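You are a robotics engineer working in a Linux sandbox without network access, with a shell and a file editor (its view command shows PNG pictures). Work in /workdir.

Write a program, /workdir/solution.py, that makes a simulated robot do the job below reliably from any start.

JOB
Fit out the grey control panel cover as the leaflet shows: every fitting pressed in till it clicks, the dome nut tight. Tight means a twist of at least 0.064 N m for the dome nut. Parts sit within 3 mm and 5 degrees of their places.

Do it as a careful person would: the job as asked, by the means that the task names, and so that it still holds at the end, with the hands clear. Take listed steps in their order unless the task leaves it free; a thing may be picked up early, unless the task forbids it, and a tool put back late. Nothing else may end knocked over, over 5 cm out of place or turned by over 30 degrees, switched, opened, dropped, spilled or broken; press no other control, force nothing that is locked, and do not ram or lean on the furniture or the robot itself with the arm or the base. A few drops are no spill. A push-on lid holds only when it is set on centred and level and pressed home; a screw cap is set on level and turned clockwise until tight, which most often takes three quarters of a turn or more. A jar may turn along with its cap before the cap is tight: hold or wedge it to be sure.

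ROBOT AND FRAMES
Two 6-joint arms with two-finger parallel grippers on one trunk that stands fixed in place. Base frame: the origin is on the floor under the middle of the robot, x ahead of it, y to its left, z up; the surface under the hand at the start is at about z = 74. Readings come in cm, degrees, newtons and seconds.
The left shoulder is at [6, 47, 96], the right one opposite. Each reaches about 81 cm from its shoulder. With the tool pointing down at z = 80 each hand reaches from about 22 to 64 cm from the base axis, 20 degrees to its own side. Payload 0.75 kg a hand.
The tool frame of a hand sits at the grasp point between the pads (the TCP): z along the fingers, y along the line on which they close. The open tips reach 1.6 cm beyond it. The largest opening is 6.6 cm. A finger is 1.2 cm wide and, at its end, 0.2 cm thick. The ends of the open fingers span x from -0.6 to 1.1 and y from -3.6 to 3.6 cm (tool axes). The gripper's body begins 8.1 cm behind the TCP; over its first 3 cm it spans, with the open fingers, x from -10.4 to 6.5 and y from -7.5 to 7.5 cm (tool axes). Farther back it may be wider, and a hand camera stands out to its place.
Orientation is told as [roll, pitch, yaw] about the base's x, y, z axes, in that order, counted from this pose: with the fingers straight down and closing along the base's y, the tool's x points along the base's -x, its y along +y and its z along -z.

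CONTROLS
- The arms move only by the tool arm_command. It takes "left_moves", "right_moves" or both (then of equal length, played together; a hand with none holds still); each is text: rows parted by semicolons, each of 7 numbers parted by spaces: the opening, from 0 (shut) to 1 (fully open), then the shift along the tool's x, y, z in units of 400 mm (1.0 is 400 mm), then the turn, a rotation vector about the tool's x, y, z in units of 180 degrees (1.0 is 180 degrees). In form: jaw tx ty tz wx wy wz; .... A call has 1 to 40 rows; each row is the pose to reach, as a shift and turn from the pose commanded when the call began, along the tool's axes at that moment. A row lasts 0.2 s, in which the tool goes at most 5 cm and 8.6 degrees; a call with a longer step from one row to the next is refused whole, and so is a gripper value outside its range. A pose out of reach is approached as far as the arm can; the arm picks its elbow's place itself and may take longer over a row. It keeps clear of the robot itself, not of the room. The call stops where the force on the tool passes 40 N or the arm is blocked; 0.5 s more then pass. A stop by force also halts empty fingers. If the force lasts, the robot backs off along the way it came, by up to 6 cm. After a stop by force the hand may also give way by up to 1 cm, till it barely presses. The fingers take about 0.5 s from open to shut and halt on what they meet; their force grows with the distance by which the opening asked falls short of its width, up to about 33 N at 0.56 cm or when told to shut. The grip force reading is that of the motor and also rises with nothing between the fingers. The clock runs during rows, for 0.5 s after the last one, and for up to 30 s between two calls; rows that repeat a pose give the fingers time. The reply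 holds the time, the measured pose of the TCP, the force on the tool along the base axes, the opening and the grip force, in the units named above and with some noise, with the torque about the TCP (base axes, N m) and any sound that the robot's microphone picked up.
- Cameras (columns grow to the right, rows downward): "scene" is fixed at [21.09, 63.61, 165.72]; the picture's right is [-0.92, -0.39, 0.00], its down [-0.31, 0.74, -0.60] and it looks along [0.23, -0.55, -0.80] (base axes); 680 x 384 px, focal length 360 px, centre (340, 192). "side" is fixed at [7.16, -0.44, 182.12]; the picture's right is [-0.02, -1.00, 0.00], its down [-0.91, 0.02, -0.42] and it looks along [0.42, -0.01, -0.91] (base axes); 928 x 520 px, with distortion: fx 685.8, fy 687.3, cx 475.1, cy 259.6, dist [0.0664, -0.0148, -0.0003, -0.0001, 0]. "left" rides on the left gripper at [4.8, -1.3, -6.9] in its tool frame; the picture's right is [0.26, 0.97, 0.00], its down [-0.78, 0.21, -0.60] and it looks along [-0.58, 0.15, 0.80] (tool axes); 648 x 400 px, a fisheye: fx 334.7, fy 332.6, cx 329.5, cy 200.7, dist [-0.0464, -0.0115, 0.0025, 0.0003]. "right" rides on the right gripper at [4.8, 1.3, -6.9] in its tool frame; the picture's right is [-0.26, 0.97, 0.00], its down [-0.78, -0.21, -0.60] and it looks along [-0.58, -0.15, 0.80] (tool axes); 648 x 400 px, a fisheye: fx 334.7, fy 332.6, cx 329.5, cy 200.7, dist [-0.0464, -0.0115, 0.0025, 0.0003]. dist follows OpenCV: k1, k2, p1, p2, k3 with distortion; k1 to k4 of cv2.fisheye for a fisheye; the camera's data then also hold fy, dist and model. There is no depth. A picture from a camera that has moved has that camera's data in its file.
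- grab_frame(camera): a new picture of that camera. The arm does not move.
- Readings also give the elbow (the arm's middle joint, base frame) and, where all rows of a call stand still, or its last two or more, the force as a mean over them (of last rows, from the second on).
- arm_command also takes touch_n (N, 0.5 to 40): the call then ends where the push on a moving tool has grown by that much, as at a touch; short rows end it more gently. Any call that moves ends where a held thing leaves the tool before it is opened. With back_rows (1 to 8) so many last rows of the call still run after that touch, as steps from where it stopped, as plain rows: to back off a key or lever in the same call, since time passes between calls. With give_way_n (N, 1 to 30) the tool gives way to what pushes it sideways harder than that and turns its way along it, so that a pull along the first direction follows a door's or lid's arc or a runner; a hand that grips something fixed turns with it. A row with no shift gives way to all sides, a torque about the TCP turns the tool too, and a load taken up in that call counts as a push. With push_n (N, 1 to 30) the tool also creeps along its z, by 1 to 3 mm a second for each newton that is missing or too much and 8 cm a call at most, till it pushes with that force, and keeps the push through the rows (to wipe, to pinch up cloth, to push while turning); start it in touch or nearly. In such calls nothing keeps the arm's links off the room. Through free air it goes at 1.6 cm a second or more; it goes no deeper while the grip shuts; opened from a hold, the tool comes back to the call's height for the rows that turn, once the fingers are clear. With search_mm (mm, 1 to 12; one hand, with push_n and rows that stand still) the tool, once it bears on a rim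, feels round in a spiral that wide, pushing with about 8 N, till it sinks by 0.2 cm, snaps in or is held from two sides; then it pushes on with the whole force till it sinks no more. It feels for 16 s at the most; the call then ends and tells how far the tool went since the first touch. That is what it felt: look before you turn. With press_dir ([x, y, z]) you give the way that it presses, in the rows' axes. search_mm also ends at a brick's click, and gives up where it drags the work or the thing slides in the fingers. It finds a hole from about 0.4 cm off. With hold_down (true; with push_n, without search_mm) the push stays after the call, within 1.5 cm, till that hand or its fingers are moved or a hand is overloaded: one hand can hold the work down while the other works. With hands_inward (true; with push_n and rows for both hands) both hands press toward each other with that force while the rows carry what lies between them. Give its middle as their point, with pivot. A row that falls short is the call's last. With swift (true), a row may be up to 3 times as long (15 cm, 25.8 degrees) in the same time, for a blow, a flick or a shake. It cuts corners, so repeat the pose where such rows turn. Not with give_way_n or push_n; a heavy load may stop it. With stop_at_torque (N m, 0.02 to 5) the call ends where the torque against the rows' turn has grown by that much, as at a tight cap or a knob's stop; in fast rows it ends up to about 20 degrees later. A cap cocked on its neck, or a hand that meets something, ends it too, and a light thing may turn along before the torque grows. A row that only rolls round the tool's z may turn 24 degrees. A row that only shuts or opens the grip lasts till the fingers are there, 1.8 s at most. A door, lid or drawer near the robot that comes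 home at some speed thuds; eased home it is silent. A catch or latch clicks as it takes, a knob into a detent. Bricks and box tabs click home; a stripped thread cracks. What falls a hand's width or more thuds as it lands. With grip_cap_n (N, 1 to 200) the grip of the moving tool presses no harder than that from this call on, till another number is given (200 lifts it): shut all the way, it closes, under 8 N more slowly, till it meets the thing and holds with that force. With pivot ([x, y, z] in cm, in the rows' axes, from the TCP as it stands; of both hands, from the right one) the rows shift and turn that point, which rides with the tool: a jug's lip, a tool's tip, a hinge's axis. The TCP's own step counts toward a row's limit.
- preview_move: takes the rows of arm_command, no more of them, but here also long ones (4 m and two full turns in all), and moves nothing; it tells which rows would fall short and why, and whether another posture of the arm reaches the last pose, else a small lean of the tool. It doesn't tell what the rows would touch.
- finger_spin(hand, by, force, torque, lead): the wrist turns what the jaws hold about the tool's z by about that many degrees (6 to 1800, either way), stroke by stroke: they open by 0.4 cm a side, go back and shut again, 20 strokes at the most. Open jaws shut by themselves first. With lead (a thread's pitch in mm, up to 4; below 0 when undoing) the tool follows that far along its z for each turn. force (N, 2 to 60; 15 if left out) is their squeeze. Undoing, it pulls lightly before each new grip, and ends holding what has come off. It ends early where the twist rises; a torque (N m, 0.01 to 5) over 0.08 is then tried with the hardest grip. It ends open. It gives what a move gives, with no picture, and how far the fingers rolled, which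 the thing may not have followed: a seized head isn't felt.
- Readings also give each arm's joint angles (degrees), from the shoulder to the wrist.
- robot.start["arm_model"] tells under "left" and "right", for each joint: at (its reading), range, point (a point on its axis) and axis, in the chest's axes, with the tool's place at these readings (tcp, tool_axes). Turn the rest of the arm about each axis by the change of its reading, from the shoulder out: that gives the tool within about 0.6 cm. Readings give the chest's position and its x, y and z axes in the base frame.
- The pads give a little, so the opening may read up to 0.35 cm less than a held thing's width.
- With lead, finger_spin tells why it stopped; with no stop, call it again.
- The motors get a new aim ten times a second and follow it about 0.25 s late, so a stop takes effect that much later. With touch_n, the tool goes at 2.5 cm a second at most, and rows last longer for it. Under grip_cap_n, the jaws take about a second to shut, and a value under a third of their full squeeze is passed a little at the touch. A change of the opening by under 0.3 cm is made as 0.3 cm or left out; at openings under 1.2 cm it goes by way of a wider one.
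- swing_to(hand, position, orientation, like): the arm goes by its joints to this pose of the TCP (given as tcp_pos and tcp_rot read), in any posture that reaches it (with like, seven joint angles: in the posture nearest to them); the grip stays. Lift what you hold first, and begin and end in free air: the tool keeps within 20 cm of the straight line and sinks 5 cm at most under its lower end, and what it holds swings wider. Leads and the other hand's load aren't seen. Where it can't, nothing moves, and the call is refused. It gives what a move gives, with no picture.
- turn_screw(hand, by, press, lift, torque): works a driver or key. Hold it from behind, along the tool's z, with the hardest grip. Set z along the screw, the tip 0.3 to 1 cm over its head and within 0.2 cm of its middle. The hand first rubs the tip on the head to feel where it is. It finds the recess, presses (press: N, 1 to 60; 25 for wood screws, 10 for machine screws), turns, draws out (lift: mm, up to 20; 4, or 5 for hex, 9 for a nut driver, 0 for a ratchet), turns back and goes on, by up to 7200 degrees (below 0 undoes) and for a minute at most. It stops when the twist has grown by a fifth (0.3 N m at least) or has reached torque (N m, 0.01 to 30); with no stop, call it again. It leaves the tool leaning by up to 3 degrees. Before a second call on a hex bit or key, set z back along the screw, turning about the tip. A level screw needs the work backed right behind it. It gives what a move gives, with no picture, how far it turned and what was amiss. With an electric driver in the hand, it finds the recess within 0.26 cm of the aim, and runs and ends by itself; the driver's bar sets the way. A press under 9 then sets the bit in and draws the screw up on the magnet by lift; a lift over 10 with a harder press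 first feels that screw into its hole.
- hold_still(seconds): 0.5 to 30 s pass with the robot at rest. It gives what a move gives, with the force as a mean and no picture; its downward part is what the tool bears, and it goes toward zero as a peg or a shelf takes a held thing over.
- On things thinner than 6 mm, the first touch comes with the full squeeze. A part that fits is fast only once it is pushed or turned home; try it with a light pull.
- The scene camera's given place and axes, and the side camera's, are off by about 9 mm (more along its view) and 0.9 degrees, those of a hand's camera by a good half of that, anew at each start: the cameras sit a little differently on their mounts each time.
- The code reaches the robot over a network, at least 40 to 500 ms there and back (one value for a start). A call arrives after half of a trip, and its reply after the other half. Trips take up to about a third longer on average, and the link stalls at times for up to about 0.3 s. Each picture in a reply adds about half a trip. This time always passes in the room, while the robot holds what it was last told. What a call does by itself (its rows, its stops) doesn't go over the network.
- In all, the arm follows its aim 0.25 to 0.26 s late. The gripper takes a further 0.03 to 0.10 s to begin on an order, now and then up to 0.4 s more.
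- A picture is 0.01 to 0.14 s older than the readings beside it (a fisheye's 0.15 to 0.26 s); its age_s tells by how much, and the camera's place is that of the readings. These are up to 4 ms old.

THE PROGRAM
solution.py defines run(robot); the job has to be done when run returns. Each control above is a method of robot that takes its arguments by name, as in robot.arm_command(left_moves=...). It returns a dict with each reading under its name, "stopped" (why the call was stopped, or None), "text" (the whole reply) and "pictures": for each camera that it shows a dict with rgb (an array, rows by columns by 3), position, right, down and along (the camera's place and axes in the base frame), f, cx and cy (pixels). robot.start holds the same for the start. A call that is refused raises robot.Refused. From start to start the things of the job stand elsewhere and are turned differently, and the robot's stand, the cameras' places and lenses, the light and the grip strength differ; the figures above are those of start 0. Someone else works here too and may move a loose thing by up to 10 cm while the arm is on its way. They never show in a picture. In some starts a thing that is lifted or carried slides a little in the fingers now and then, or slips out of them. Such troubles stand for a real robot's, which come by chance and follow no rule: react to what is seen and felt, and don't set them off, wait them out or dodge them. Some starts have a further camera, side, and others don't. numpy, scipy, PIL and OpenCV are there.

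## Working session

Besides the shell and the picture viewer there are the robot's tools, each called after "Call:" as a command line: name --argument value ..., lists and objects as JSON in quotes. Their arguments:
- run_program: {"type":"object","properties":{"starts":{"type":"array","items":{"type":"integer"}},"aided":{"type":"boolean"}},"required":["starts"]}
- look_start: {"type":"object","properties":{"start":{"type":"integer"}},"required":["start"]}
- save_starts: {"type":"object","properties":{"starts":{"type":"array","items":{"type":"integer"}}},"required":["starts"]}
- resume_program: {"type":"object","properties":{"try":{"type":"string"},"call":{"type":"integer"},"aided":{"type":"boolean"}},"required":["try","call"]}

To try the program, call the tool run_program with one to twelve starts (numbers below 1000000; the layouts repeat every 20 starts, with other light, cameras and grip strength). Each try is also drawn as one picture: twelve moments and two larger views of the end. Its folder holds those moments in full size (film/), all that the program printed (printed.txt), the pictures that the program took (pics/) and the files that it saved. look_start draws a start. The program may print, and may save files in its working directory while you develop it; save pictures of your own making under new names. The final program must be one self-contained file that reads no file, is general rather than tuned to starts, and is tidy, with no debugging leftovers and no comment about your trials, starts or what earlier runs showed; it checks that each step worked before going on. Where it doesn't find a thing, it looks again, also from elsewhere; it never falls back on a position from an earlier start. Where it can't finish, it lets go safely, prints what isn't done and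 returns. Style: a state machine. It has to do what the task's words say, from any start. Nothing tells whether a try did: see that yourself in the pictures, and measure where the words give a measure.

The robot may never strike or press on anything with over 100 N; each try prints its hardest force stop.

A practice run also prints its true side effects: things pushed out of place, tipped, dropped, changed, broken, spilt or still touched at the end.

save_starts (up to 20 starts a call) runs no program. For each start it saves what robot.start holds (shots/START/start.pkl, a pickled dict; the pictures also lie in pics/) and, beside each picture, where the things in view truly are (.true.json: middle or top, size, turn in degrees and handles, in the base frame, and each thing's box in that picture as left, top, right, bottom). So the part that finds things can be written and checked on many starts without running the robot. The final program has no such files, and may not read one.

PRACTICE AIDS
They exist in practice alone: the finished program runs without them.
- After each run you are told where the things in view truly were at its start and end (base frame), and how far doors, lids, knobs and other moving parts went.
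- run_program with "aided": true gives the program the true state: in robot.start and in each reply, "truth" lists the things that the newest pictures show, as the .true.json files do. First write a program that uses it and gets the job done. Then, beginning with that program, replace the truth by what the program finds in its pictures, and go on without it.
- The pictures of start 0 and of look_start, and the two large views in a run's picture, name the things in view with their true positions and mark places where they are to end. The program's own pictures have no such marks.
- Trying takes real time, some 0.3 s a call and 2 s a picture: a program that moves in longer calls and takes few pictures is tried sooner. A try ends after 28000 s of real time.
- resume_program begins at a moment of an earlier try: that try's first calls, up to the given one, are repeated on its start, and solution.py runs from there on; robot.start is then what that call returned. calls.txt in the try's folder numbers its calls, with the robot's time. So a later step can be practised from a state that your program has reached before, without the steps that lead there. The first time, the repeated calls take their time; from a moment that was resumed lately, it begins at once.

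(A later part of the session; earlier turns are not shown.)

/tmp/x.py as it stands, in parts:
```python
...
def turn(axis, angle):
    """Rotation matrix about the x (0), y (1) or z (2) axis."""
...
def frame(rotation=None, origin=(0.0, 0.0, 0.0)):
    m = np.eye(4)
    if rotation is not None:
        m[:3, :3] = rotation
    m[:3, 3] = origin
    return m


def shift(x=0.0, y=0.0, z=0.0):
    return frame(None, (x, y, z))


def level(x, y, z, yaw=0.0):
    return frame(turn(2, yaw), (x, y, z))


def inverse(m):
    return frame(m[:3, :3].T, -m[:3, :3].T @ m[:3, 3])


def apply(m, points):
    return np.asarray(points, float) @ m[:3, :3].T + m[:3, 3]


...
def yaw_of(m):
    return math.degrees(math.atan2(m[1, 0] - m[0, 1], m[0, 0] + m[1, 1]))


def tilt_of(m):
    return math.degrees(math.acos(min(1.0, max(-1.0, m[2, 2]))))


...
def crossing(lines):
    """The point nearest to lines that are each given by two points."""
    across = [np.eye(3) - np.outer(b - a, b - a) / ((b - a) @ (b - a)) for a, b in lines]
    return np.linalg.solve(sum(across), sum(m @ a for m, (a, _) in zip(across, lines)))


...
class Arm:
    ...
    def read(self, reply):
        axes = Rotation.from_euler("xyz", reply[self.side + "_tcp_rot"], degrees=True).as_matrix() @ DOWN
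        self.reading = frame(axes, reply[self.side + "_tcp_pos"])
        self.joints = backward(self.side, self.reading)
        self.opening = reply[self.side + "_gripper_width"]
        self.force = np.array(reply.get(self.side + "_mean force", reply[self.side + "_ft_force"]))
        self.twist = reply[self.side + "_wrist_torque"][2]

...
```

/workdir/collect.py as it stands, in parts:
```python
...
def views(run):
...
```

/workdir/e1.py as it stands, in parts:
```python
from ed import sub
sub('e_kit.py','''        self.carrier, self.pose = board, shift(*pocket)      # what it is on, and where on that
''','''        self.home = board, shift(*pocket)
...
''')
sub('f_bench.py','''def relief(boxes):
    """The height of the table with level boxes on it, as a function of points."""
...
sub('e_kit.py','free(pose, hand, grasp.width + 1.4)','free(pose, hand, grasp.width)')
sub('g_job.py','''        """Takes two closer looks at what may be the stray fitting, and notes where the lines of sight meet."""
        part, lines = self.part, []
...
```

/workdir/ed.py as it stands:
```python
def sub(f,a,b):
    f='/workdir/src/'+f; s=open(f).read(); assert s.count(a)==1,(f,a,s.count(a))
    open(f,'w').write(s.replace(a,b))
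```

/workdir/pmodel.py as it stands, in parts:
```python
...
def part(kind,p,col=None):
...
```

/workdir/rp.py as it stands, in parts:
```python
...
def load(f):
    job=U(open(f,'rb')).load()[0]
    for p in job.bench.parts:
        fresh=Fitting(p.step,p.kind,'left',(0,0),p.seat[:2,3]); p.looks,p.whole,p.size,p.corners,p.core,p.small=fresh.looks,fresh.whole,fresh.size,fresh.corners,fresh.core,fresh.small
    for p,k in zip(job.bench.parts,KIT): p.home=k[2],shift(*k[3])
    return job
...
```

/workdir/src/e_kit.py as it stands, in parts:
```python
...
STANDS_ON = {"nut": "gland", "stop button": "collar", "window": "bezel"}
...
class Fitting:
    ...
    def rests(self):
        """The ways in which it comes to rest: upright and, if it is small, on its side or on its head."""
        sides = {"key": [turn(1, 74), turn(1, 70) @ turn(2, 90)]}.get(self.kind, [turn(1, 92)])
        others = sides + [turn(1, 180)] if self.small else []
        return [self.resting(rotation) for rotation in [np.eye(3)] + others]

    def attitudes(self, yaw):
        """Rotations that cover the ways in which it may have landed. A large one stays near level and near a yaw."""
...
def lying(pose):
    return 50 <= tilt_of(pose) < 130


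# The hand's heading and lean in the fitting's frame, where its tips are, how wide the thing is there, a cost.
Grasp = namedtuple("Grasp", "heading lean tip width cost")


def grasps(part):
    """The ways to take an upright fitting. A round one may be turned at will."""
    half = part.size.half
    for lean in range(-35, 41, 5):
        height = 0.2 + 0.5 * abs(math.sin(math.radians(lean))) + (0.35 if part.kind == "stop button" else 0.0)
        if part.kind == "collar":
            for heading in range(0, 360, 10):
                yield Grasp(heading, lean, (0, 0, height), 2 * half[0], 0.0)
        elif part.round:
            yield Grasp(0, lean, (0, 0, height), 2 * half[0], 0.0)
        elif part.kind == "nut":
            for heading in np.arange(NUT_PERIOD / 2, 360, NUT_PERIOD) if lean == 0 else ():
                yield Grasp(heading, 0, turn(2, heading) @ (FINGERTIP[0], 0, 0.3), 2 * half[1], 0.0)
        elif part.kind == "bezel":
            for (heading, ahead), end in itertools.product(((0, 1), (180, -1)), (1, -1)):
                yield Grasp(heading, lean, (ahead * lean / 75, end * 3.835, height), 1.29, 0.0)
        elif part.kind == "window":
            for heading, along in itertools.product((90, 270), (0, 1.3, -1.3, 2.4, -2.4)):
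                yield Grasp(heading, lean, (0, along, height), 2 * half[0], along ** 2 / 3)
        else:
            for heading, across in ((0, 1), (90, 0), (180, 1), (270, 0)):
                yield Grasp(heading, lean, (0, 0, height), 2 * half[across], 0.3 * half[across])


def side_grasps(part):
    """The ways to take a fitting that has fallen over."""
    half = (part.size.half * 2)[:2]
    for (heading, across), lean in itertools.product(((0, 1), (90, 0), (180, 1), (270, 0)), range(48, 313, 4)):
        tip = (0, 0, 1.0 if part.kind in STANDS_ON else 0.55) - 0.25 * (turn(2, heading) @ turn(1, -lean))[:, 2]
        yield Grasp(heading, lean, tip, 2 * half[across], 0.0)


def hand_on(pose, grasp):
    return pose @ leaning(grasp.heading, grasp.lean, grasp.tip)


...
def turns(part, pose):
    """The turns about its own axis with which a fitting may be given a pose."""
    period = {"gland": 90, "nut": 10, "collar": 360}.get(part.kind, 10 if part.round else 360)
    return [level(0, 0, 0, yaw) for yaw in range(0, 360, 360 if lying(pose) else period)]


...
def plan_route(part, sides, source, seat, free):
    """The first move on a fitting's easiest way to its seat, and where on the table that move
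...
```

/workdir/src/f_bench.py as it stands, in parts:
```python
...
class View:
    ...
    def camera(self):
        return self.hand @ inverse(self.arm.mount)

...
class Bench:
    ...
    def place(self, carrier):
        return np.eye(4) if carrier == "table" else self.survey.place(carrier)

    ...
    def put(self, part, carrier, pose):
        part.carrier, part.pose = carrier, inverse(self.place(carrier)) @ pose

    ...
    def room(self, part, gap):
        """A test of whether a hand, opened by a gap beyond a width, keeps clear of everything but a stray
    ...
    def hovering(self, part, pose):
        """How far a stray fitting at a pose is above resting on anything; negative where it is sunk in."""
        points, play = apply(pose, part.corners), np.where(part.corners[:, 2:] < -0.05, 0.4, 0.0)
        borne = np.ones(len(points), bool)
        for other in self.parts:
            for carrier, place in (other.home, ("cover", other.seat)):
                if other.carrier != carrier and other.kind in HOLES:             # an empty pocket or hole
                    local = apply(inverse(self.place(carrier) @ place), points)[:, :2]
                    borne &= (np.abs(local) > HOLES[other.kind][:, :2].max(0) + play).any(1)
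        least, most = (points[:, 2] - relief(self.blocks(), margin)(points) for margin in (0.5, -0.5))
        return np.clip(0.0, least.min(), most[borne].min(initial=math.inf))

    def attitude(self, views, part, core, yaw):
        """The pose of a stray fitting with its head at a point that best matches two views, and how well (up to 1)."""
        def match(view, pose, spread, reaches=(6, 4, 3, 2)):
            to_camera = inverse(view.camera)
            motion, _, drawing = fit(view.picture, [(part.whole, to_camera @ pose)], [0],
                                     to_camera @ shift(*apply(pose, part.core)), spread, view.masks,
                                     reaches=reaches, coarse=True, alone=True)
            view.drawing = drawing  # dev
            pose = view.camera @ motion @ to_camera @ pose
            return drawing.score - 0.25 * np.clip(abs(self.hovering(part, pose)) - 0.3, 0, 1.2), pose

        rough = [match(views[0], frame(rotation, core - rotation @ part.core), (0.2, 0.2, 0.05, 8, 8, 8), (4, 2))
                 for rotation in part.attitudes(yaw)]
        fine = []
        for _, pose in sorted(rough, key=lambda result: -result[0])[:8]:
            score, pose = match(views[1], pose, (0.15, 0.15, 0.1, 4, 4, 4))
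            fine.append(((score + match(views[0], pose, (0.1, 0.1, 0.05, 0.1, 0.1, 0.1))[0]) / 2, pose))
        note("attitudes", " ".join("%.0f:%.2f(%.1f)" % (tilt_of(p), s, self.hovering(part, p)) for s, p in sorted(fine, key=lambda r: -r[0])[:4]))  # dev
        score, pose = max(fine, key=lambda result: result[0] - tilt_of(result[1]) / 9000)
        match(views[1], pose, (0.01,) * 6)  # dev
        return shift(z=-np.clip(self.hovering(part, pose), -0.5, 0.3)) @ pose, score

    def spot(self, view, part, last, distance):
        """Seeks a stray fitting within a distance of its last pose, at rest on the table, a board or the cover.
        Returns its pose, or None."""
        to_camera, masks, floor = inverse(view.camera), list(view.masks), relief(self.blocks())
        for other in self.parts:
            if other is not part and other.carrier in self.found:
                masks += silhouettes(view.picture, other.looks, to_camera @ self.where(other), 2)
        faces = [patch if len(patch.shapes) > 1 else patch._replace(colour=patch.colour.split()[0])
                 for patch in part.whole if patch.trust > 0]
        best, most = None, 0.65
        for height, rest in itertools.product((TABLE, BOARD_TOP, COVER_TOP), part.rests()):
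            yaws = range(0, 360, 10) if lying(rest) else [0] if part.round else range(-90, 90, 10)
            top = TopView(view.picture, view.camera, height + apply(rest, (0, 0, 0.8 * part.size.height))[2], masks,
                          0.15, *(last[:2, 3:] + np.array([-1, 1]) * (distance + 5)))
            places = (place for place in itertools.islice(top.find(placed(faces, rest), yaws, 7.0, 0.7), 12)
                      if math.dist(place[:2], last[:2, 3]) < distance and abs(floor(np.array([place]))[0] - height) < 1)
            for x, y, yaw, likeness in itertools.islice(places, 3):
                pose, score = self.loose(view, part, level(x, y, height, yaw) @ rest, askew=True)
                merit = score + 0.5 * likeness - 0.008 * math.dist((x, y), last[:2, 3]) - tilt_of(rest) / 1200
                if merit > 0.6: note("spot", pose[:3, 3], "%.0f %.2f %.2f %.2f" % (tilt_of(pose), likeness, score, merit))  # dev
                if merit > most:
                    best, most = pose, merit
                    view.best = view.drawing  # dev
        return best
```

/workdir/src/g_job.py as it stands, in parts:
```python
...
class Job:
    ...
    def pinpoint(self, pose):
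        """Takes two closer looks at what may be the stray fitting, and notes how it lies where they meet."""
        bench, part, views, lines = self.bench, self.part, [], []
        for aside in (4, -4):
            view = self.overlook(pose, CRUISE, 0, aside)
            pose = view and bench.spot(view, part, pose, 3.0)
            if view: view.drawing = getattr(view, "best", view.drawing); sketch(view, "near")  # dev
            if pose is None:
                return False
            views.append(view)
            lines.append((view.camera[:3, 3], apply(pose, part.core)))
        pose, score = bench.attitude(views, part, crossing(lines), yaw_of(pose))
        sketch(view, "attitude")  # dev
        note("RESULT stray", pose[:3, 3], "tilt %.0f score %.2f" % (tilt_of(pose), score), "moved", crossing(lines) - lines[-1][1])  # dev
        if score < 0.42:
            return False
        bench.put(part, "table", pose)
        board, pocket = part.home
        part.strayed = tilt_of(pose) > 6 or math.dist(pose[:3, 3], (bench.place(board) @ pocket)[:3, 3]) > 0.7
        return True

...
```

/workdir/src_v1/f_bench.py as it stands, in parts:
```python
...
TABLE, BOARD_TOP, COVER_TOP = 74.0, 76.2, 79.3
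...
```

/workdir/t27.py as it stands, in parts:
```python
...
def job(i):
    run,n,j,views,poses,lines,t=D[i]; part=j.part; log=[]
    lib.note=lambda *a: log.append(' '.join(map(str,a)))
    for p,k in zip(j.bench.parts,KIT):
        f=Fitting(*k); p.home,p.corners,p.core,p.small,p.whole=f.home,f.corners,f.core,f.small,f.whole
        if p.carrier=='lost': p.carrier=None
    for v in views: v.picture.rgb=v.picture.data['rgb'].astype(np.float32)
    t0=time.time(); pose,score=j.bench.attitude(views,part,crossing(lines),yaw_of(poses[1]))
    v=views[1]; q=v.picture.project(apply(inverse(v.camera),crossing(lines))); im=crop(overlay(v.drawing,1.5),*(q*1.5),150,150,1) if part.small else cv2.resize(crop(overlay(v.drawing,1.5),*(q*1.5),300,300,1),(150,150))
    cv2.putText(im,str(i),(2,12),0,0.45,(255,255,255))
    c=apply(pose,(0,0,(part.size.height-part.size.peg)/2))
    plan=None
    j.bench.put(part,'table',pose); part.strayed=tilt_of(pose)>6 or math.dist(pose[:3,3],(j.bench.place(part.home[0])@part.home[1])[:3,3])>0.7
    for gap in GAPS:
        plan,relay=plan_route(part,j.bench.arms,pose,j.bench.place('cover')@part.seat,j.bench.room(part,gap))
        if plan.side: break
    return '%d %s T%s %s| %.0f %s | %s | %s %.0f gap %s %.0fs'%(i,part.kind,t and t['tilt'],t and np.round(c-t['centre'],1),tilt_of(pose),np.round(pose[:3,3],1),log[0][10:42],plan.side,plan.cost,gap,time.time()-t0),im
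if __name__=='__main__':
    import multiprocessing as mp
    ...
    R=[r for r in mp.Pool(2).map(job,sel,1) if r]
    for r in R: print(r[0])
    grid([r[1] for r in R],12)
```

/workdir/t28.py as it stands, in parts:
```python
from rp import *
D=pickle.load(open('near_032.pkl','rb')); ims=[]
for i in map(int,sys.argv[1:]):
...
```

View /workdir/v/a.png

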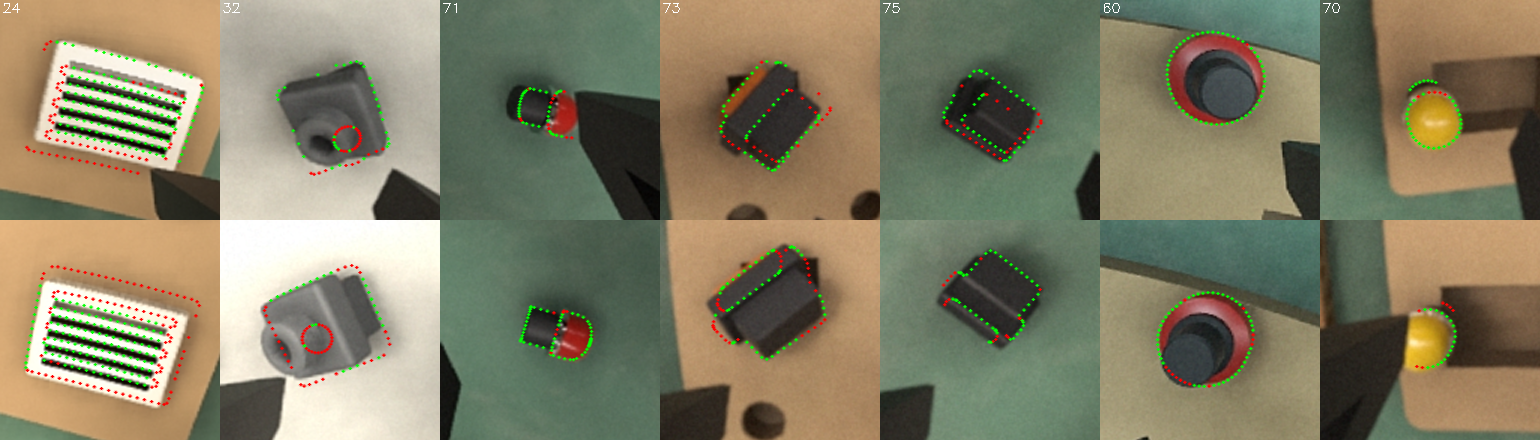

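```bash
cd /workdir; python3 - <<'EOF'
from ed import sub
s=open('src/f_bench.py').read()
a=s.index('    def attitude(self'); b=s.index('    def spot(self')
s=s[:a]+'''    def attitude(self, views, part, sightings):
        """The pose of a stray fitting from its rough poses in two views, and how well it matches (up to 1)."""
        def match(view, pose, spread, reaches=(6, 4, 3, 2)):
            to_camera = inverse(view.camera)
            motion, _, drawing = fit(view.picture, [(part.whole, to_camera @ pose)], [0],
                                     to_camera @ shift(*apply(pose, part.core)), spread, view.masks,
                                     reaches=reaches, coarse=True, alone=True)
            view.drawing = drawing  # dev
            return drawing.score, view.camera @ motion @ to_camera @ pose

        def centred(rotation, poses):
            core = crossing([(view.camera[:3, 3], apply(pose, part.core)) for view, pose in zip(views, poses)])
            return frame(rotation, core - rotation @ part.core)

        def merit(result):
            score, pose = result
            return score - 0.25 * np.clip(abs(self.hovering(part, pose)) - 0.3, 0, 1.2) - tilt_of(pose) / 6000

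        rough = [match(views[0], centred(rotation, sightings), (0.25, 0.25, 0.05, 8, 8, 8), (4, 2))
                 for rotation in part.attitudes(yaw_of(sightings[1]))]
        fine = []
        for _, pose in sorted(rough, key=lambda result: -result[0] - merit(result))[:12]:
            second = match(views[1], pose, (0.25, 0.25, 0.05, 4, 4, 4))
            first = match(views[0], second[1], (0.25, 0.25, 0.05, 0.1, 0.1, 0.1))
            pose = centred(second[1][:3, :3], (first[1], second[1]))
            fine.append((np.mean([match(view, pose, (0.04,) * 6, (2,))[0] for view in views]), pose))
        note("attitudes", " ".join("%.0f:%.2f(%.1f)" % (tilt_of(p), s, self.hovering(part, p)) for s, p in sorted(fine, key=merit)[:-5:-1]))  # dev
        score, pose = max(fine, key=merit)
        match(views[1], pose, (0.01,) * 6)  # dev
        return shift(z=-np.clip(self.hovering(part, pose), -0.5, 0.3)) @ pose, merit((score, pose))

'''+s[b:]
open('src/f_bench.py','w').write(s)
sub('f_bench.py','''        for height, rest in itertools.product((TABLE, BOARD_TOP, COVER_TOP), part.rests()):
''','''        sunk = [(BOARD_TOP, np.eye(4)), (COVER_TOP, np.eye(4))]          # in a pocket or hole
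        for height, rest in [*itertools.product((TABLE, BOARD_TOP, COVER_TOP), part.rests()), *sunk]:
''')
sub('g_job.py','''        bench, part, views, lines = self.bench, self.part, [], []
''','''        bench, part, views, sightings = self.bench, self.part, [], []
        self.arm.jaw = 0.0
''')
sub('g_job.py','''            lines.append((view.camera[:3, 3], apply(pose, part.core)))
        pose, score = bench.attitude(views, part, crossing(lines), yaw_of(pose))
''','''            sightings.append(pose)
        pose, score = bench.attitude(views, part, sightings)
''')
sub('g_job.py',''', "moved", crossing(lines) - lines[-1][1])  # dev''',''', "moved", (pose - sightings[1])[:3, 3])  # dev''')
EOF
sed -i 's/attitude(views,part,crossing(lines),yaw_of(poses\[1\]))/attitude(views,part,poses)/' t27.py
sed -i "s/^    for gap in GAPS:/    for gap in GAPS[:1] if os.environ.get('NP') else GAPS:/; s/^        plan,relay=plan_route(/        plan,relay=(Plan(0,'-',0,0,0),0) if os.environ.get('NP') else plan_route(/" t27.py
sed -i "s/^    for r in R: print(r\[0\])/    for r in R: print(r[0])\n    pickle.dump({i:r[2] for i,r in zip(sel,R)},open('att.pkl','wb'))/; s/time.time()-t0),im$/time.time()-t0),im,pose/" t27.py
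(time python3 t25.py 032; time NP=1 python3 t27.py) > o1.txt 2>&1; sed 's/  */ /g; s/| - 0 gap 1.4//' o1.txt | awk '{t=$3; sub("T","",t); if ($0 ~ /lamp|stop/) {t=$4; sub("T","",t)}; print}' | cut -c1-110 | head -100
```

```text
81
{'name': 'push rivet', 'centre': [58.8, 26.5, 74.8], 'size': [1.6, 1.6, 2.3], 'yaw': 175.0, 'tilt': 92, 'foot_

real	3m15.700s
user	3m10.675s
sys	0m4.687s
0 rivet T92 [ 0.2 -0.3 0.1]| 86 [59. 26.3 74.9] | 86:0.84(0.4) 118:0.70(-0.2) 59:0  5s
1 rivet T0 [ 0.3 -0.4 0.1]| 1 [34.4 31.9 77.5] | 1:0.93(-0.1) 29:0.71(0.1) 29:0.6  6s
2 rivet T180 [-0. -0.4 -0. ]| 180 [ 41.2 -23. 77.1] | 180:0.89(0.1) 31:0.79(0.0) 0:0.8  5s
3 rivet T180 [ 0. -0.5 0. ]| 180 [ 60. -10.5 80.2] | 180:0.91(-0.1) 90:0.68(-0.3) 30:  5s
4 grommet T180 [ 0. -0.4 0.1]| 179 [ 52.9 -18.4 75. ] | 179:0.79(-0.0) 152:0.82(-0.7) 14  6s
5 grille T0 [ 0.2 -0.3 0.1]| 2 [51.1 34.7 77.3] | 2:0.99(0.0) 2:0.99(0.0) 3:0.99(-  6s
6 grille T0 [ 0.3 -0.5 0.1]| 0 [51.5 35.8 77.3] | 0:0.99(-0.0) 1:0.99(-0.0) 1:0.99  6s
7 green lamp T96 [ 0.4 -0.4 0.1]| 96 [40.4 34.3 77.3] | 96:0.86(-0.1) 119:0.84(-0.3) 176  5s
8 yellow lamp T0 [ 0.3 -0.5 0.1]| 2 [45.6 28.1 77.5] | 2:0.90(-0.1) 30:0.86(0.0) 31:0.8  4s
9 key T90 [ 0. -0.4 0. ]| 90 [ 51.8 -18.7 75.6] | 90:0.77(-0.1) 90:0.64(-0.1) 87:0  22s
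10 key T0 [ 0.3 -0.4 -0.1]| 1 [39.1 29.8 77.5] | 1:0.88(0.0) 11:0.87(0.0) 8:0.82(  20s
11 gland T30 [ 0.2 -0.5 0.3]| 29 [36.7 36.1 77.2] | 29:0.77(0.0) 30:0.67(-0.4) 2:0.6  11s
12 bezel T0 [ 0.4 -0.4 0.1]| 1 [50.2 41.9 77.3] | 1:0.91(-0.1) 1:0.91(-0.1) 1:0.91  4s
13 collar T0 [-0. -0.4 0. ]| 1 [ 50.2 -37.8 76.2] | 1:0.95(-0.0) 1:0.95(-0.0) 2:0.95  3s
14 stop button TNone None| 75 [ 48.4 -17.5 75.4] | 75:0.86(-0.1) 73:0.84(-0.1) 107:  4s
15 stop button TNone None| 73 [ 48.4 -17.6 75.4] | 73:0.84(-0.1) 75:0.84(-0.1) 78:0  4s
16 window TNone None| 15 [46. -7.9 81.1] | 15:0.99(0.0) 16:0.99(0.0) 15:0.9  4s
17 nut TNone None| 1 [42.4 33.5 76.3] | 1:0.90(-0.0) 17:0.71(-0.2) 25:0.  6s
18 rivet TNone None| 1 [52.6 18.8 78.7] | 1:0.68(0.0) 31:0.68(0.0) 30:0.67  5s
19 rivet T92 [-0.6 0.2 0.1]| 90 [44.9 26.2 74.9] | 90:0.86(0.0) 118:0.70(-0.3) 60:0  5s
20 rivet T46 [-0.1 0.2 0. ]| 53 [ 39.7 -22. 76.8] | 53:0.87(-0.2) 154:0.78(0.3) 151:  5s
21 rivet T92 [-0.3 0.4 0.1]| 91 [58.4 -8.8 80.1] | 91:0.94(-0.2) 151:0.71(0.0) 149:  6s
22 rivet T62 [-0.2 0.2 -0. ]| 61 [ 38.6 -28.2 76.9] | 61:0.82(-0.0) 149:0.73(0.1) 31:0  5s
23 rivet T92 [-0.3 0.3 0.1]| 94 [ 47.1 -29.7 77.1] | 94:0.95(-0.1) 63:0.75(0.0) 116:0  4s
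24 grille T0 [-0.3 0.4 0.1]| 2 [ 57. -25.8 76.3] | 2:0.97(-0.1) 1:0.95(-0.1) 2:0.95  5s
25 grommet T0 [-0.2 0.4 0.1]| 0 [ 49.4 -29.3 76.2] | 0:0.96(-0.1) 19:0.86(-0.4) 21:0.  5s
26 grille T0 [-0.9 0.3 0.2]| 3 [58.2 15.5 80.4] | 3:0.74(0.2) 8:0.74(0.1) 5:0.75(0  6s
27 grommet T33 [-0.8 0.2 0.2]| 30 [42.3 46. 76.9] | 30:0.97(-0.0) 30:0.91(-0.2) 48:0  5s
28 yellow lamp T96 [-0.6 0.2 0.1]| 95 [46.1 27. 75.1] | 95:0.75(0.0) 178:0.67(-0.0) 150:  4s
29 red lamp T0 [-0.3 0.3 0.1]| 3 [ 50.3 -23.4 76.3] | 3:0.96(-0.0) 173:0.90(0.0) 152:0  4s
30 key T0 [-0.4 0.2 0.1]| 1 [48.9 -8. 80.7] | 1:0.98(-0.1) 2:0.97(-0.1) 5:0.96  18s
31 key T35 [-0.7 0.1 0.1]| 35 [39.1 33.6 77. ] | 35:0.97(0.0) 33:0.90(-0.0) 153:0  18s
32 gland T31 [-0.6 0.3 0.1]| 26 [47.7 13.9 80. ] | 26:0.61(-0.3) 26:0.58(-0.5) 53:0  13s
33 gland T33 [-0.6 0.1 0.5]| 51 [47.4 14. 80.4] | 51:0.54(-0.5) 150:0.55(-0.5) 21:  12s
34 gland T34 [-0.9 0.2 0.3]| 123 [47.3 13.8 81. ] | 123:0.45(-0.2) 177:0.42(-0.3) 96  13s
35 gland T90 [-0.8 0. 0.6]| 120 [33.3 0.6 76. ] | 120:0.53(0.5) 91:0.43(0.0) 93:0.  11s
36 bezel T2 [-0.7 0.2 0.1]| 3 [56.9 29.7 75.2] | 3:0.85(-0.0) 2:0.84(-0.0) 2:0.84  3s
37 bezel T1 [-0.6 0.2 0.7]| 1 [61. 29.7 75.8] | 1:0.89(-0.9) 1:0.90(-0.9) 1:0.87  5s
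38 collar T0 [-0.2 0.2 0.1]| 1 [ 48.4 -35.9 77.1] | 1:0.98(-0.1) 2:0.97(-0.1) 2:0.97  3s
39 stop button TNone None| 77 [ 50.9 -10.3 80.7] | 77:0.67(-0.2) 76:0.66(-0.2) 92:0  4s
40 window TNone None| 2 [33.8 2.3 75.4] | 2:0.82(0.0) 0:0.82(0.1) 2:0.80(0  4s
41 nut TNone None| 1 [39.7 40.9 76.3] | 1:0.83(-0.1) 25:0.63(-0.2) 26:0.  6s
42 rivet T0 [ 0.8 -0.6 0.1]| 1 [53.1 25.1 75.4] | 1:0.79(0.0) 179:0.73(0.0) 151:0.  5s
43 rivet T0 [ 0.9 -0.5 0.2]| 1 [42.3 33.9 77.6] | 1:0.93(-0.1) 28:0.77(0.1) 29:0.7  5s
44 rivet T0 [-0.1 -0.5 0.2]| 1 [ 42.7 -23.1 76.3] | 1:0.92(-0.0) 179:0.85(0.0) 149:0  5s
45 rivet T180 [-0.1 -0.5 0.1]| 179 [ 42.4 -18.3 75. ] | 179:0.75(0.3) 2:0.84(-0.9) 154:0  3s
46 rivet T180 [ 0.1 -0.6 0.2]| 180 [ 45. -10.9 80.3] | 180:0.82(0.1) 32:0.66(-0.2) 150:  5s
47 rivet T180 [ 0. -0.5 0.2]| 179 [46. -9.7 80.3] | 179:0.93(0.1) 1:0.85(-1.2) 31:0.  4s
48 grille T18 [-0. -0.8 0.1]| 18 [ 60. -24.3 77.3] | 18:0.99(-0.0) 18:0.98(0.0) 21:0.  5s
49 grommet T0 [ 0.2 -0.6 -0. ]| 1 [53.6 -9.1 79.3] | 1:0.97(0.0) 120:0.81(-0.2) 179:0  5s
50 grille T0 [ 0.9 -0.9 0.1]| 0 [58.6 35.8 76.3] | 0:0.93(-0.0) 1:0.93(-0.1) 1:0.93  5s
51 grommet T28 [ 0.6 -0.8 0.1]| 27 [53.8 17.6 79.9] | 27:0.98(-0.0) 27:0.96(-0.0) 25:0  5s
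52 green lamp T96 [ 0.9 -0.7 0.1]| 92 [43.7 35.4 77.4] | 92:0.76(0.1) 111:0.65(-0.2) 63:0  4s
53 red lamp T96 [-0.2 -0.7 0.2]| 93 [ 56.4 -27.1 77.4] | 93:0.94(0.1) 89:0.72(0.1) 145:0.  4s
54 yellow lamp T96 [ 0.8 -0.9 0.1]| 92 [57.9 28.6 75.1] | 92:0.79(0.0) 63:0.68(-0.2) 123:0  4s
55 key T0 [ 0.8 -0.7 0.1]| 1 [47.7 30.3 77.6] | 1:0.94(0.0) 3:0.90(0.0) 9:0.78(0  21s
56 key T0 [-0.2 -0.6 0.2]| 0 [ 47.4 -23.9 76.4] | 0:0.97(0.0) 23:0.72(-0.5) 158:0.  20s
57 collar T0 [-0.4 -0.6 0.3]| 1 [ 51.4 -36.7 76.4] | 1:0.97(0.0) 1:0.97(0.0) 0:0.97(0  3s
58 gland T0 [ 0.9 -0.6 0.2]| 1 [46.9 35.4 77.5] | 1:0.83(0.1) 29:0.61(0.1) 53:0.60  12s
59 nut TNone None| 1 [49.7 17.9 79.4] | 1:0.80(-0.0) 16:0.55(-0.4) 26:0.  5s
60 stop button TNone None| 176 [ 41.2 -28.6 78.2] | 176:0.87(0.2) 150:0.82(-0.2) 151  4s
61 window TNone None| 8 [ 52.7 -23.8 78.1] | 8:0.67(-0.3) 11:0.69(-0.4) 5:0.6  4s
62 rivet T92 [-0.8 0.1 0.1]| 92 [48. 29.3 77.1] | 92:0.70(-0.1) 89:0.67(-0.0) 62:0  4s
63 rivet T0 [-0.5 0.1 -0. ]| 0 [45.4 21.4 80.5] | 0:0.94(-0.2) 29:0.64(0.2) 180:0.  4s
64 rivet T0 [-0.2 0.2 -0. ]| 1 [ 56. -11.1 80.5] | 1:0.93(-0.1) 56:0.70(0.7) 29:0.5  4s
65 rivet T92 [-0.2 0.2 0. ]| 91 [ 55.6 -16.4 74.8] | 91:0.88(-0.1) 178:0.77(0.2) 152:  4s
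66 grille T0 [-0. 0.3 -0. ]| 0 [ 51.1 -27.4 76.2] | 0:0.95(-0.0) 1:0.95(-0.1) 1:0.95  6s
67 grommet T35 [-0. 0.1 0.1]| 31 [ 43.2 -29.8 76.9] | 31:0.95(-0.1) 31:0.94(-0.0) 47:0  5s
68 grille T0 [-0.6 0.1 0.2]| 1 [63.7 29.6 77.4] | 1:0.98(0.0) 3:0.97(-0.0) 4:0.97(  6s
69 grommet T0 [-0.7 0.2 0.2]| 0 [57. 44. 76.3] | 0:0.97(-0.1) 21:0.80(-0.3) 22:0.  4s
70 yellow lamp T0 [-0.4 0.2 0.1]| 2 [64.3 30.3 77.5] | 2:0.77(-0.4) 60:0.64(-0.0) 29:0.  4s
71 red lamp T96 [-0.7 0. 0.6]| 65 [29.4 9.4 75.5] | 65:0.41(0.7) 2:0.33(0.7) 62:0.46  4s
72 key T0 [-0. 0. 0.1]| 1 [ 39.7 -23.5 76.3] | 1:0.97(0.0) 2:0.97(0.0) 12:0.76(  17s
73 key T118 [-0.6 0. 0.1]| 27 [52.5 32.1 77.4] | 27:0.51(0.0) 23:0.35(0.3) 16:0.3  19s
74 key T118 [-0.6 0.1 -0.2]| 113 [52.5 32.1 77.1] | 113:0.61(0.0) 116:0.59(0.0) 108:  17s
75 key T135 [-0.3 -0.1 -0.1]| 24 [31.2 -5.7 75.4] | 24:0.71(-0.7) 32:0.64(-0.7) 83:0  18s
76 gland T18 [-0.7 0.2 0.5]| 24 [51.3 38.9 77.2] | 24:0.69(0.0) 52:0.62(-0.3) 30:0.  12s
77 collar T0 [-0.1 0.2 0.1]| 0 [ 48.3 -24.2 77. ] | 0:0.97(-0.0) 3:0.97(-0.1) 1:0.97  4s
78 nut TNone None| 24 [51.5 27. 74.6] | 24:0.57(0.0) 124:0.57(0.0) 120:0  6s
79 stop button TNone None| 75 [ 35.8 -31.1 77.7] | 75:0.84(0.1) 73:0.83(0.1) 106:0.  4s
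80 window TNone None| 1 [ 48.4 -35.8 77.6] | 1:0.97(0.0) 0:0.94(0.1) 1:0.93(0  4s

real	4m47.518s
user	8m50.656s
sys	0m34.708s
```

```bash
cd /workdir; python3 - <<'EOF'
from ed import sub
sub('f_bench.py','''        return np.clip(0.0, least.min(), most[borne].min(initial=math.inf))
''','''        return np.clip(0.0, least.min(), most[borne].min()) if borne.any() else math.inf
''')
sub('e_kit.py','''    half = (part.size.half * 2)[:2]
    for (heading, across), lean in itertools.product(((0, 1), (90, 0), (180, 1), (270, 0)), range(48, 313, 4)):
        tip = (0, 0, 1.0 if part.kind in STANDS_ON else 0.55) - 0.25 * (turn(2, heading) @ turn(1, -lean))[:, 2]
        yield Grasp(heading, lean, tip, 2 * half[across], 0.0)
''','''    half, middle = (part.size.half * 2)[:2], np.array([0, 0, 1.0 if part.kind in STANDS_ON else 0.55])
    for (heading, across), lean in itertools.product(SQUARE[:1] if part.round else SQUARE, range(48, 313, 4)):
        for depth, cost in ((0.25, 0.0), (0.0, 4.0)):
            tip = middle - depth * (turn(2, heading) @ turn(1, -lean))[:, 2]
            yield Grasp(heading, lean, tip, 2 * half[across], cost)
''')
sub('e_kit.py','''            for heading, across in ((0, 1), (90, 0), (180, 1), (270, 0)):
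''','''            for heading, across in SQUARE:
''')
sub('e_kit.py','''Grasp = namedtuple("Grasp", "heading lean tip width cost")
''','''Grasp = namedtuple("Grasp", "heading lean tip width cost")
SQUARE = ((0, 1), (90, 0), (180, 1), (270, 0))           # headings square to a fitting, and the axis that they span
''')
EOF
sed -n '/^def plan_move/,/^def plan_push/p' src/e_kit.py | head -5
cat > t29.py <<'EOF'
from rp import *
D=pickle.load(open('near_032.pkl','rb')); A=pickle.load(open('att.pkl','rb'))
def job(i):
    run,n,j,views,poses,lines,t=D[i]; part=j.part; pose=A[i]; out=[]; t0=time.time()
    for p in j.bench.parts:
        if p.carrier=='lost': p.carrier=None
    part.strayed=True; seat=j.bench.place('cover')@part.seat
    for step in range(4):
        j.bench.put(part,'table',pose)
        for gap in GAPS:
            plan,relay=plan_route(part,j.bench.arms,pose,seat,j.bench.room(part,gap))
            if plan.side: break
        if not plan.side: out.append('NONE'); break
        h0=hand_on(pose@plan.source,plan.grasp); h1=hand_on((seat if relay is None else relay)@plan.target,plan.grasp)
        out.append('%s c%.0f g%s lean %.0f>%.0f %s'%(plan.side[0],plan.cost,gap,180-tilt_of(h0),180-tilt_of(h1),'seat' if relay is None else 'T%.0f'%tilt_of(relay)))
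        if relay is None: break
        pose=relay
    return '%d %s T%.0f %s | %s %.0fs'%(i,part.kind,tilt_of(A[i]),np.round(A[i][:3,3]),' | '.join(out),time.time()-t0)
if __name__=='__main__':
    import multiprocessing as mp
    for r in mp.Pool(2).map(job,list(map(int,sys.argv[1:])) or range(len(D)),1): print(r)
EOF
time python3 t29.py 2 3 4 9 14 19 20 22 45 46 47 60 65 74 7 21 0 53 39
```

```text
def plan_move(part, sides, source, target, free):
    """The easiest arm and grasp to take a fitting from one pose to another. `free` tells whether
    the hand has room. `source` and `target` of the plan are the turns to give those poses."""
    def holds(side, grasp, pose, choices):
        hands = [hand_on(pose @ choice, grasp) for choice in choices]
2 rivet T180 [ 41. -23.  77.] | r c24 g1.4 lean 48>40 T92 | l c0 g1.4 lean 0>0 T92 | l c0 g1.4 lean 0>0 T92 | l c0 g1.4 lean 0>0 T92 6s
3 rivet T180 [ 60. -10.  80.] | r c19 g1.4 lean 48>40 T92 | l c0 g1.4 lean 0>0 T92 | l c0 g1.4 lean 0>0 T92 | l c0 g1.4 lean 0>0 T92 5s
4 grommet T179 [ 53. -18.  75.] | r c20 g-0.5 lean 43>44 T92 | l c0 g1.4 lean 0>0 T92 | l c0 g1.4 lean 0>0 T92 | l c0 g1.4 lean 0>0 T92 14s
9 key T90 [ 52. -19.  76.] | NONE 3s
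14 stop button T75 [ 48. -18.  75.] | r c5 g1.4 lean 15>28 T92 | r c12 g1.4 lean 44>48 T0 | r c1 g1.4 lean 15>15 seat 3s
19 rivet T90 [45. 26. 75.] | l c0 g-0.5 lean 3>4 T92 | l c0 g1.4 lean 0>0 T92 | l c0 g1.4 lean 0>0 T92 | l c0 g1.4 lean 0>0 T92 2s
20 rivet T53 [ 40. -22.  77.] | r c24 g1.4 lean 31>48 T0 | r c6 g1.4 lean 25>25 seat 2s
22 rivet T61 [ 39. -28.  77.] | r c18 g1.4 lean 33>52 T0 | r c0 g1.4 lean 5>5 seat 2s
45 rivet T179 [ 42. -18.  75.] | r c23 g-0.5 lean 49>40 T92 | l c0 g1.4 lean 0>0 T92 | l c0 g1.4 lean 0>0 T92 | l c0 g1.4 lean 0>0 T92 15s
46 rivet T180 [ 45. -11.  80.] | l c18 g1.4 lean 48>40 T92 | r c0 g1.4 lean 4>4 T92 | r c0 g1.4 lean 4>4 T92 | r c0 g1.4 lean 4>4 T92 6s
47 rivet T179 [ 46. -10.  80.] | l c18 g1.4 lean 48>40 T92 | r c0 g1.4 lean 4>4 T92 | r c0 g1.4 lean 4>4 T92 | r c0 g1.4 lean 4>4 T92 6s
60 stop button T176 [ 41. -29.  78.] | r c17 g1.4 lean 40>44 T92 | l c13 g1.4 lean 44>48 T0 | r c1 g1.4 lean 15>15 seat 6s
65 rivet T91 [ 56. -16.  75.] | r c5 g-0.5 lean 16>12 T92 | l c0 g1.4 lean 0>0 T92 | l c0 g1.4 lean 0>0 T92 | l c0 g1.4 lean 0>0 T92 2s
74 key T113 [53. 32. 77.] | NONE 3s
7 green lamp T96 [40. 34. 77.] | NONE 1s
21 rivet T91 [58. -9. 80.] | r c8 g1.4 lean 23>24 T92 | r c0 g1.4 lean 4>4 T92 | r c0 g1.4 lean 4>4 T92 | r c0 g1.4 lean 4>4 T92 2s
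0 rivet T86 [59. 26. 75.] | l c1 g1.4 lean 3>8 T92 | l c0 g1.4 lean 0>0 T92 | l c0 g1.4 lean 0>0 T92 | l c0 g1.4 lean 0>0 T92 2s
53 red lamp T93 [ 56. -27.  77.] | r c4 g1.4 lean 10>4 T92 | r c0 g1.4 lean 4>4 T92 | r c0 g1.4 lean 4>4 T92 | r c0 g1.4 lean 4>4 T92 2s
39 stop button T77 [ 51. -10.  81.] | r c7 g1.4 lean 22>0 T92 | r c12 g1.4 lean 44>48 T0 | r c1 g1.4 lean 15>15 seat 2s
real	0m44.279s
user	1m25.347s
sys	0m0.279s
```

```bash
cd /workdir; python3 - <<'EOF'
from ed import sub
sub('e_kit.py','SQUARE[:1] if part.round else SQUARE, range','SQUARE, range')
EOF
time python3 t29.py 2 3 4 9 14 19 45 46 60 65 74 7 21 0 53 39 35 75
```

```text
2 rivet T180 [ 41. -23.  77.] | r c21 g1.4 lean 40>48 T92 | l c18 g1.4 lean 40>52 T0 | r c7 g1.4 lean 25>25 seat 21s
3 rivet T180 [ 60. -10.  80.] | r c18 g1.4 lean 40>48 T92 | l c11 g1.4 lean 40>52 T0 | r c0 g1.4 lean 0>0 seat 16s
4 grommet T179 [ 53. -18.  75.] | r c20 g-0.5 lean 43>44 T92 | l c12 g1.4 lean 44>48 T0 | r c1 g1.4 lean 15>15 seat 51s
9 key T90 [ 52. -19.  76.] | NONE 3s
14 stop button T75 [ 48. -18.  75.] | r c11 g1.4 lean 25>52 T0 | r c1 g1.4 lean 15>15 seat 2s
19 rivet T90 [45. 26. 75.] | l c0 g-0.5 lean 3>4 T92 | l c12 g1.4 lean 40>52 T0 | l c0 g1.4 lean 5>5 seat 3s
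45 rivet T179 [ 42. -18.  75.] | r c20 g-0.5 lean 41>48 T92 | l c11 g1.4 lean 40>52 T0 | r c0 g1.4 lean 0>0 seat 58s
46 rivet T180 [ 45. -11.  80.] | l c18 g1.4 lean 48>40 T92 | r c12 g1.4 lean 40>52 T0 | r c0 g1.4 lean 5>5 seat 20s
60 stop button T176 [ 41. -29.  78.] | r c15 g1.4 lean 37>48 T92 | l c12 g1.4 lean 44>48 T0 | r c1 g1.4 lean 15>15 seat 21s
65 rivet T91 [ 56. -16.  75.] | r c3 g-0.5 lean 13>8 T92 | l c11 g1.4 lean 40>52 T0 | r c0 g1.4 lean 0>0 seat 3s
74 key T113 [53. 32. 77.] | NONE 2s
7 green lamp T96 [40. 34. 77.] | NONE 2s
21 rivet T91 [58. -9. 80.] | r c17 g1.4 lean 39>52 T0 | r c6 g1.4 lean 25>25 seat 1s
0 rivet T86 [59. 26. 75.] | l c15 g1.4 lean 30>56 T0 | l c2 g1.4 lean 15>15 seat 2s
53 red lamp T93 [ 56. -27.  77.] | r c4 g1.4 lean 10>4 T92 | r c12 g1.4 lean 40>52 T0 | l c1 g1.4 lean 15>15 seat 4s
39 stop button T77 [ 51. -10.  81.] | r c7 g1.4 lean 25>4 T92 | l c12 g1.4 lean 44>48 T0 | r c1 g1.4 lean 15>15 seat 4s
35 gland T120 [33.  1. 76.] | NONE 5s
75 key T24 [31. -6. 75.] | r c7 g1.4 lean 15>10 T0 | l c1 g1.4 lean 5>5 seat 1s
real	1m50.879s
user	3m36.603s
sys	0m0.292s
```

```bash
cd /workdir; python3 - <<'EOF'
from ed import sub
sub('e_kit.py','''    period = {"gland": 90, "nut": 10, "collar": 360}.get(part.kind, 10 if part.round else 360)
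    return [level(0, 0, 0, yaw) for yaw in range(0, 360, 360 if lying(pose) else period)]
''','''    if lying(pose):
        period = {"gland": 90, "key": 180}.get(part.kind, 360)
    else:
        period = {"gland": 90, "nut": 10, "collar": 360}.get(part.kind, 10 if part.round else 360)
    return [level(0, 0, 0, yaw) for yaw in range(0, 360, period)]
''')
sub('f_bench.py','''        match(views[1], pose, (0.01,) * 6)  # dev
''','''        match(views[1], pose, (0.01,) * 6)  # dev
        if part.round or part.kind == "nut" and lying(pose):             # give it a level y axis
            pose[:3, :3] = turn(2, math.degrees(math.atan2(pose[1, 2], pose[0, 2]))) @ turn(1, tilt_of(pose))
''')
EOF
sed -i 's/^    part.strayed=True; seat/    if part.round: pose[:3,:3]=turn(2,math.degrees(math.atan2(pose[1,2],pose[0,2])))@turn(1,tilt_of(pose))\n    part.strayed=True; seat/' t29.py
time python3 t29.py 9 74 7 21 0 53 39 35 11 31 27 13 38 77 16 48
```

```text
9 key T90 [ 52. -19.  76.] | r c2 g0.7 lean 10>10 T70 | l c13 g1.4 lean 22>48 T0 | l c4 g1.4 lean 15>15 seat 3s
74 key T113 [53. 32. 77.] | NONE 2s
7 green lamp T96 [40. 34. 77.] | l c1 g1.4 lean 4>0 T92 | l c17 g1.4 lean 40>52 T0 | l c6 g1.4 lean 25>25 seat 3s
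21 rivet T91 [58. -9. 80.] | r c16 g1.4 lean 39>52 T0 | r c6 g1.4 lean 25>25 seat 2s
0 rivet T86 [59. 26. 75.] | l c15 g1.4 lean 30>56 T0 | l c2 g1.4 lean 15>15 seat 2s
53 red lamp T93 [ 56. -27.  77.] | r c1 g1.4 lean 3>4 T92 | l c12 g1.4 lean 40>52 T0 | l c1 g1.4 lean 15>15 seat 4s
39 stop button T77 [ 51. -10.  81.] | r c1 g1.4 lean 11>4 T92 | r c12 g1.4 lean 44>48 T0 | r c1 g1.4 lean 15>15 seat 2s
35 gland T120 [33.  1. 76.] | l c6 g1.4 lean 19>20 T92 | r c11 g1.4 lean 44>48 T0 | l c1 g1.4 lean 0>0 seat 4s
11 gland T29 [37. 36. 77.] | l c3 g1.4 lean 14>15 seat 0s
31 key T35 [39. 34. 77.] | l c7 g1.4 lean 35>0 seat 0s
27 grommet T30 [42. 46. 77.] | l c2 g1.4 lean 10>20 seat 0s
13 collar T1 [ 50. -38.  76.] | r c3 g1.4 lean 9>10 seat 0s
38 collar T1 [ 48. -36.  77.] | r c3 g1.4 lean 9>10 seat 0s
77 collar T0 [ 48. -24.  77.] | r c3 g1.4 lean 10>10 seat 0s
16 window T15 [46. -8. 81.] | l c21 g1.4 lean 34>35 seat 3s
48 grille T18 [ 60. -24.  77.] | r c23 g1.4 lean 23>5 T0 | r c15 g1.4 lean 30>30 seat 1s
real	0m14.831s
user	0m26.976s
sys	0m0.258s
```

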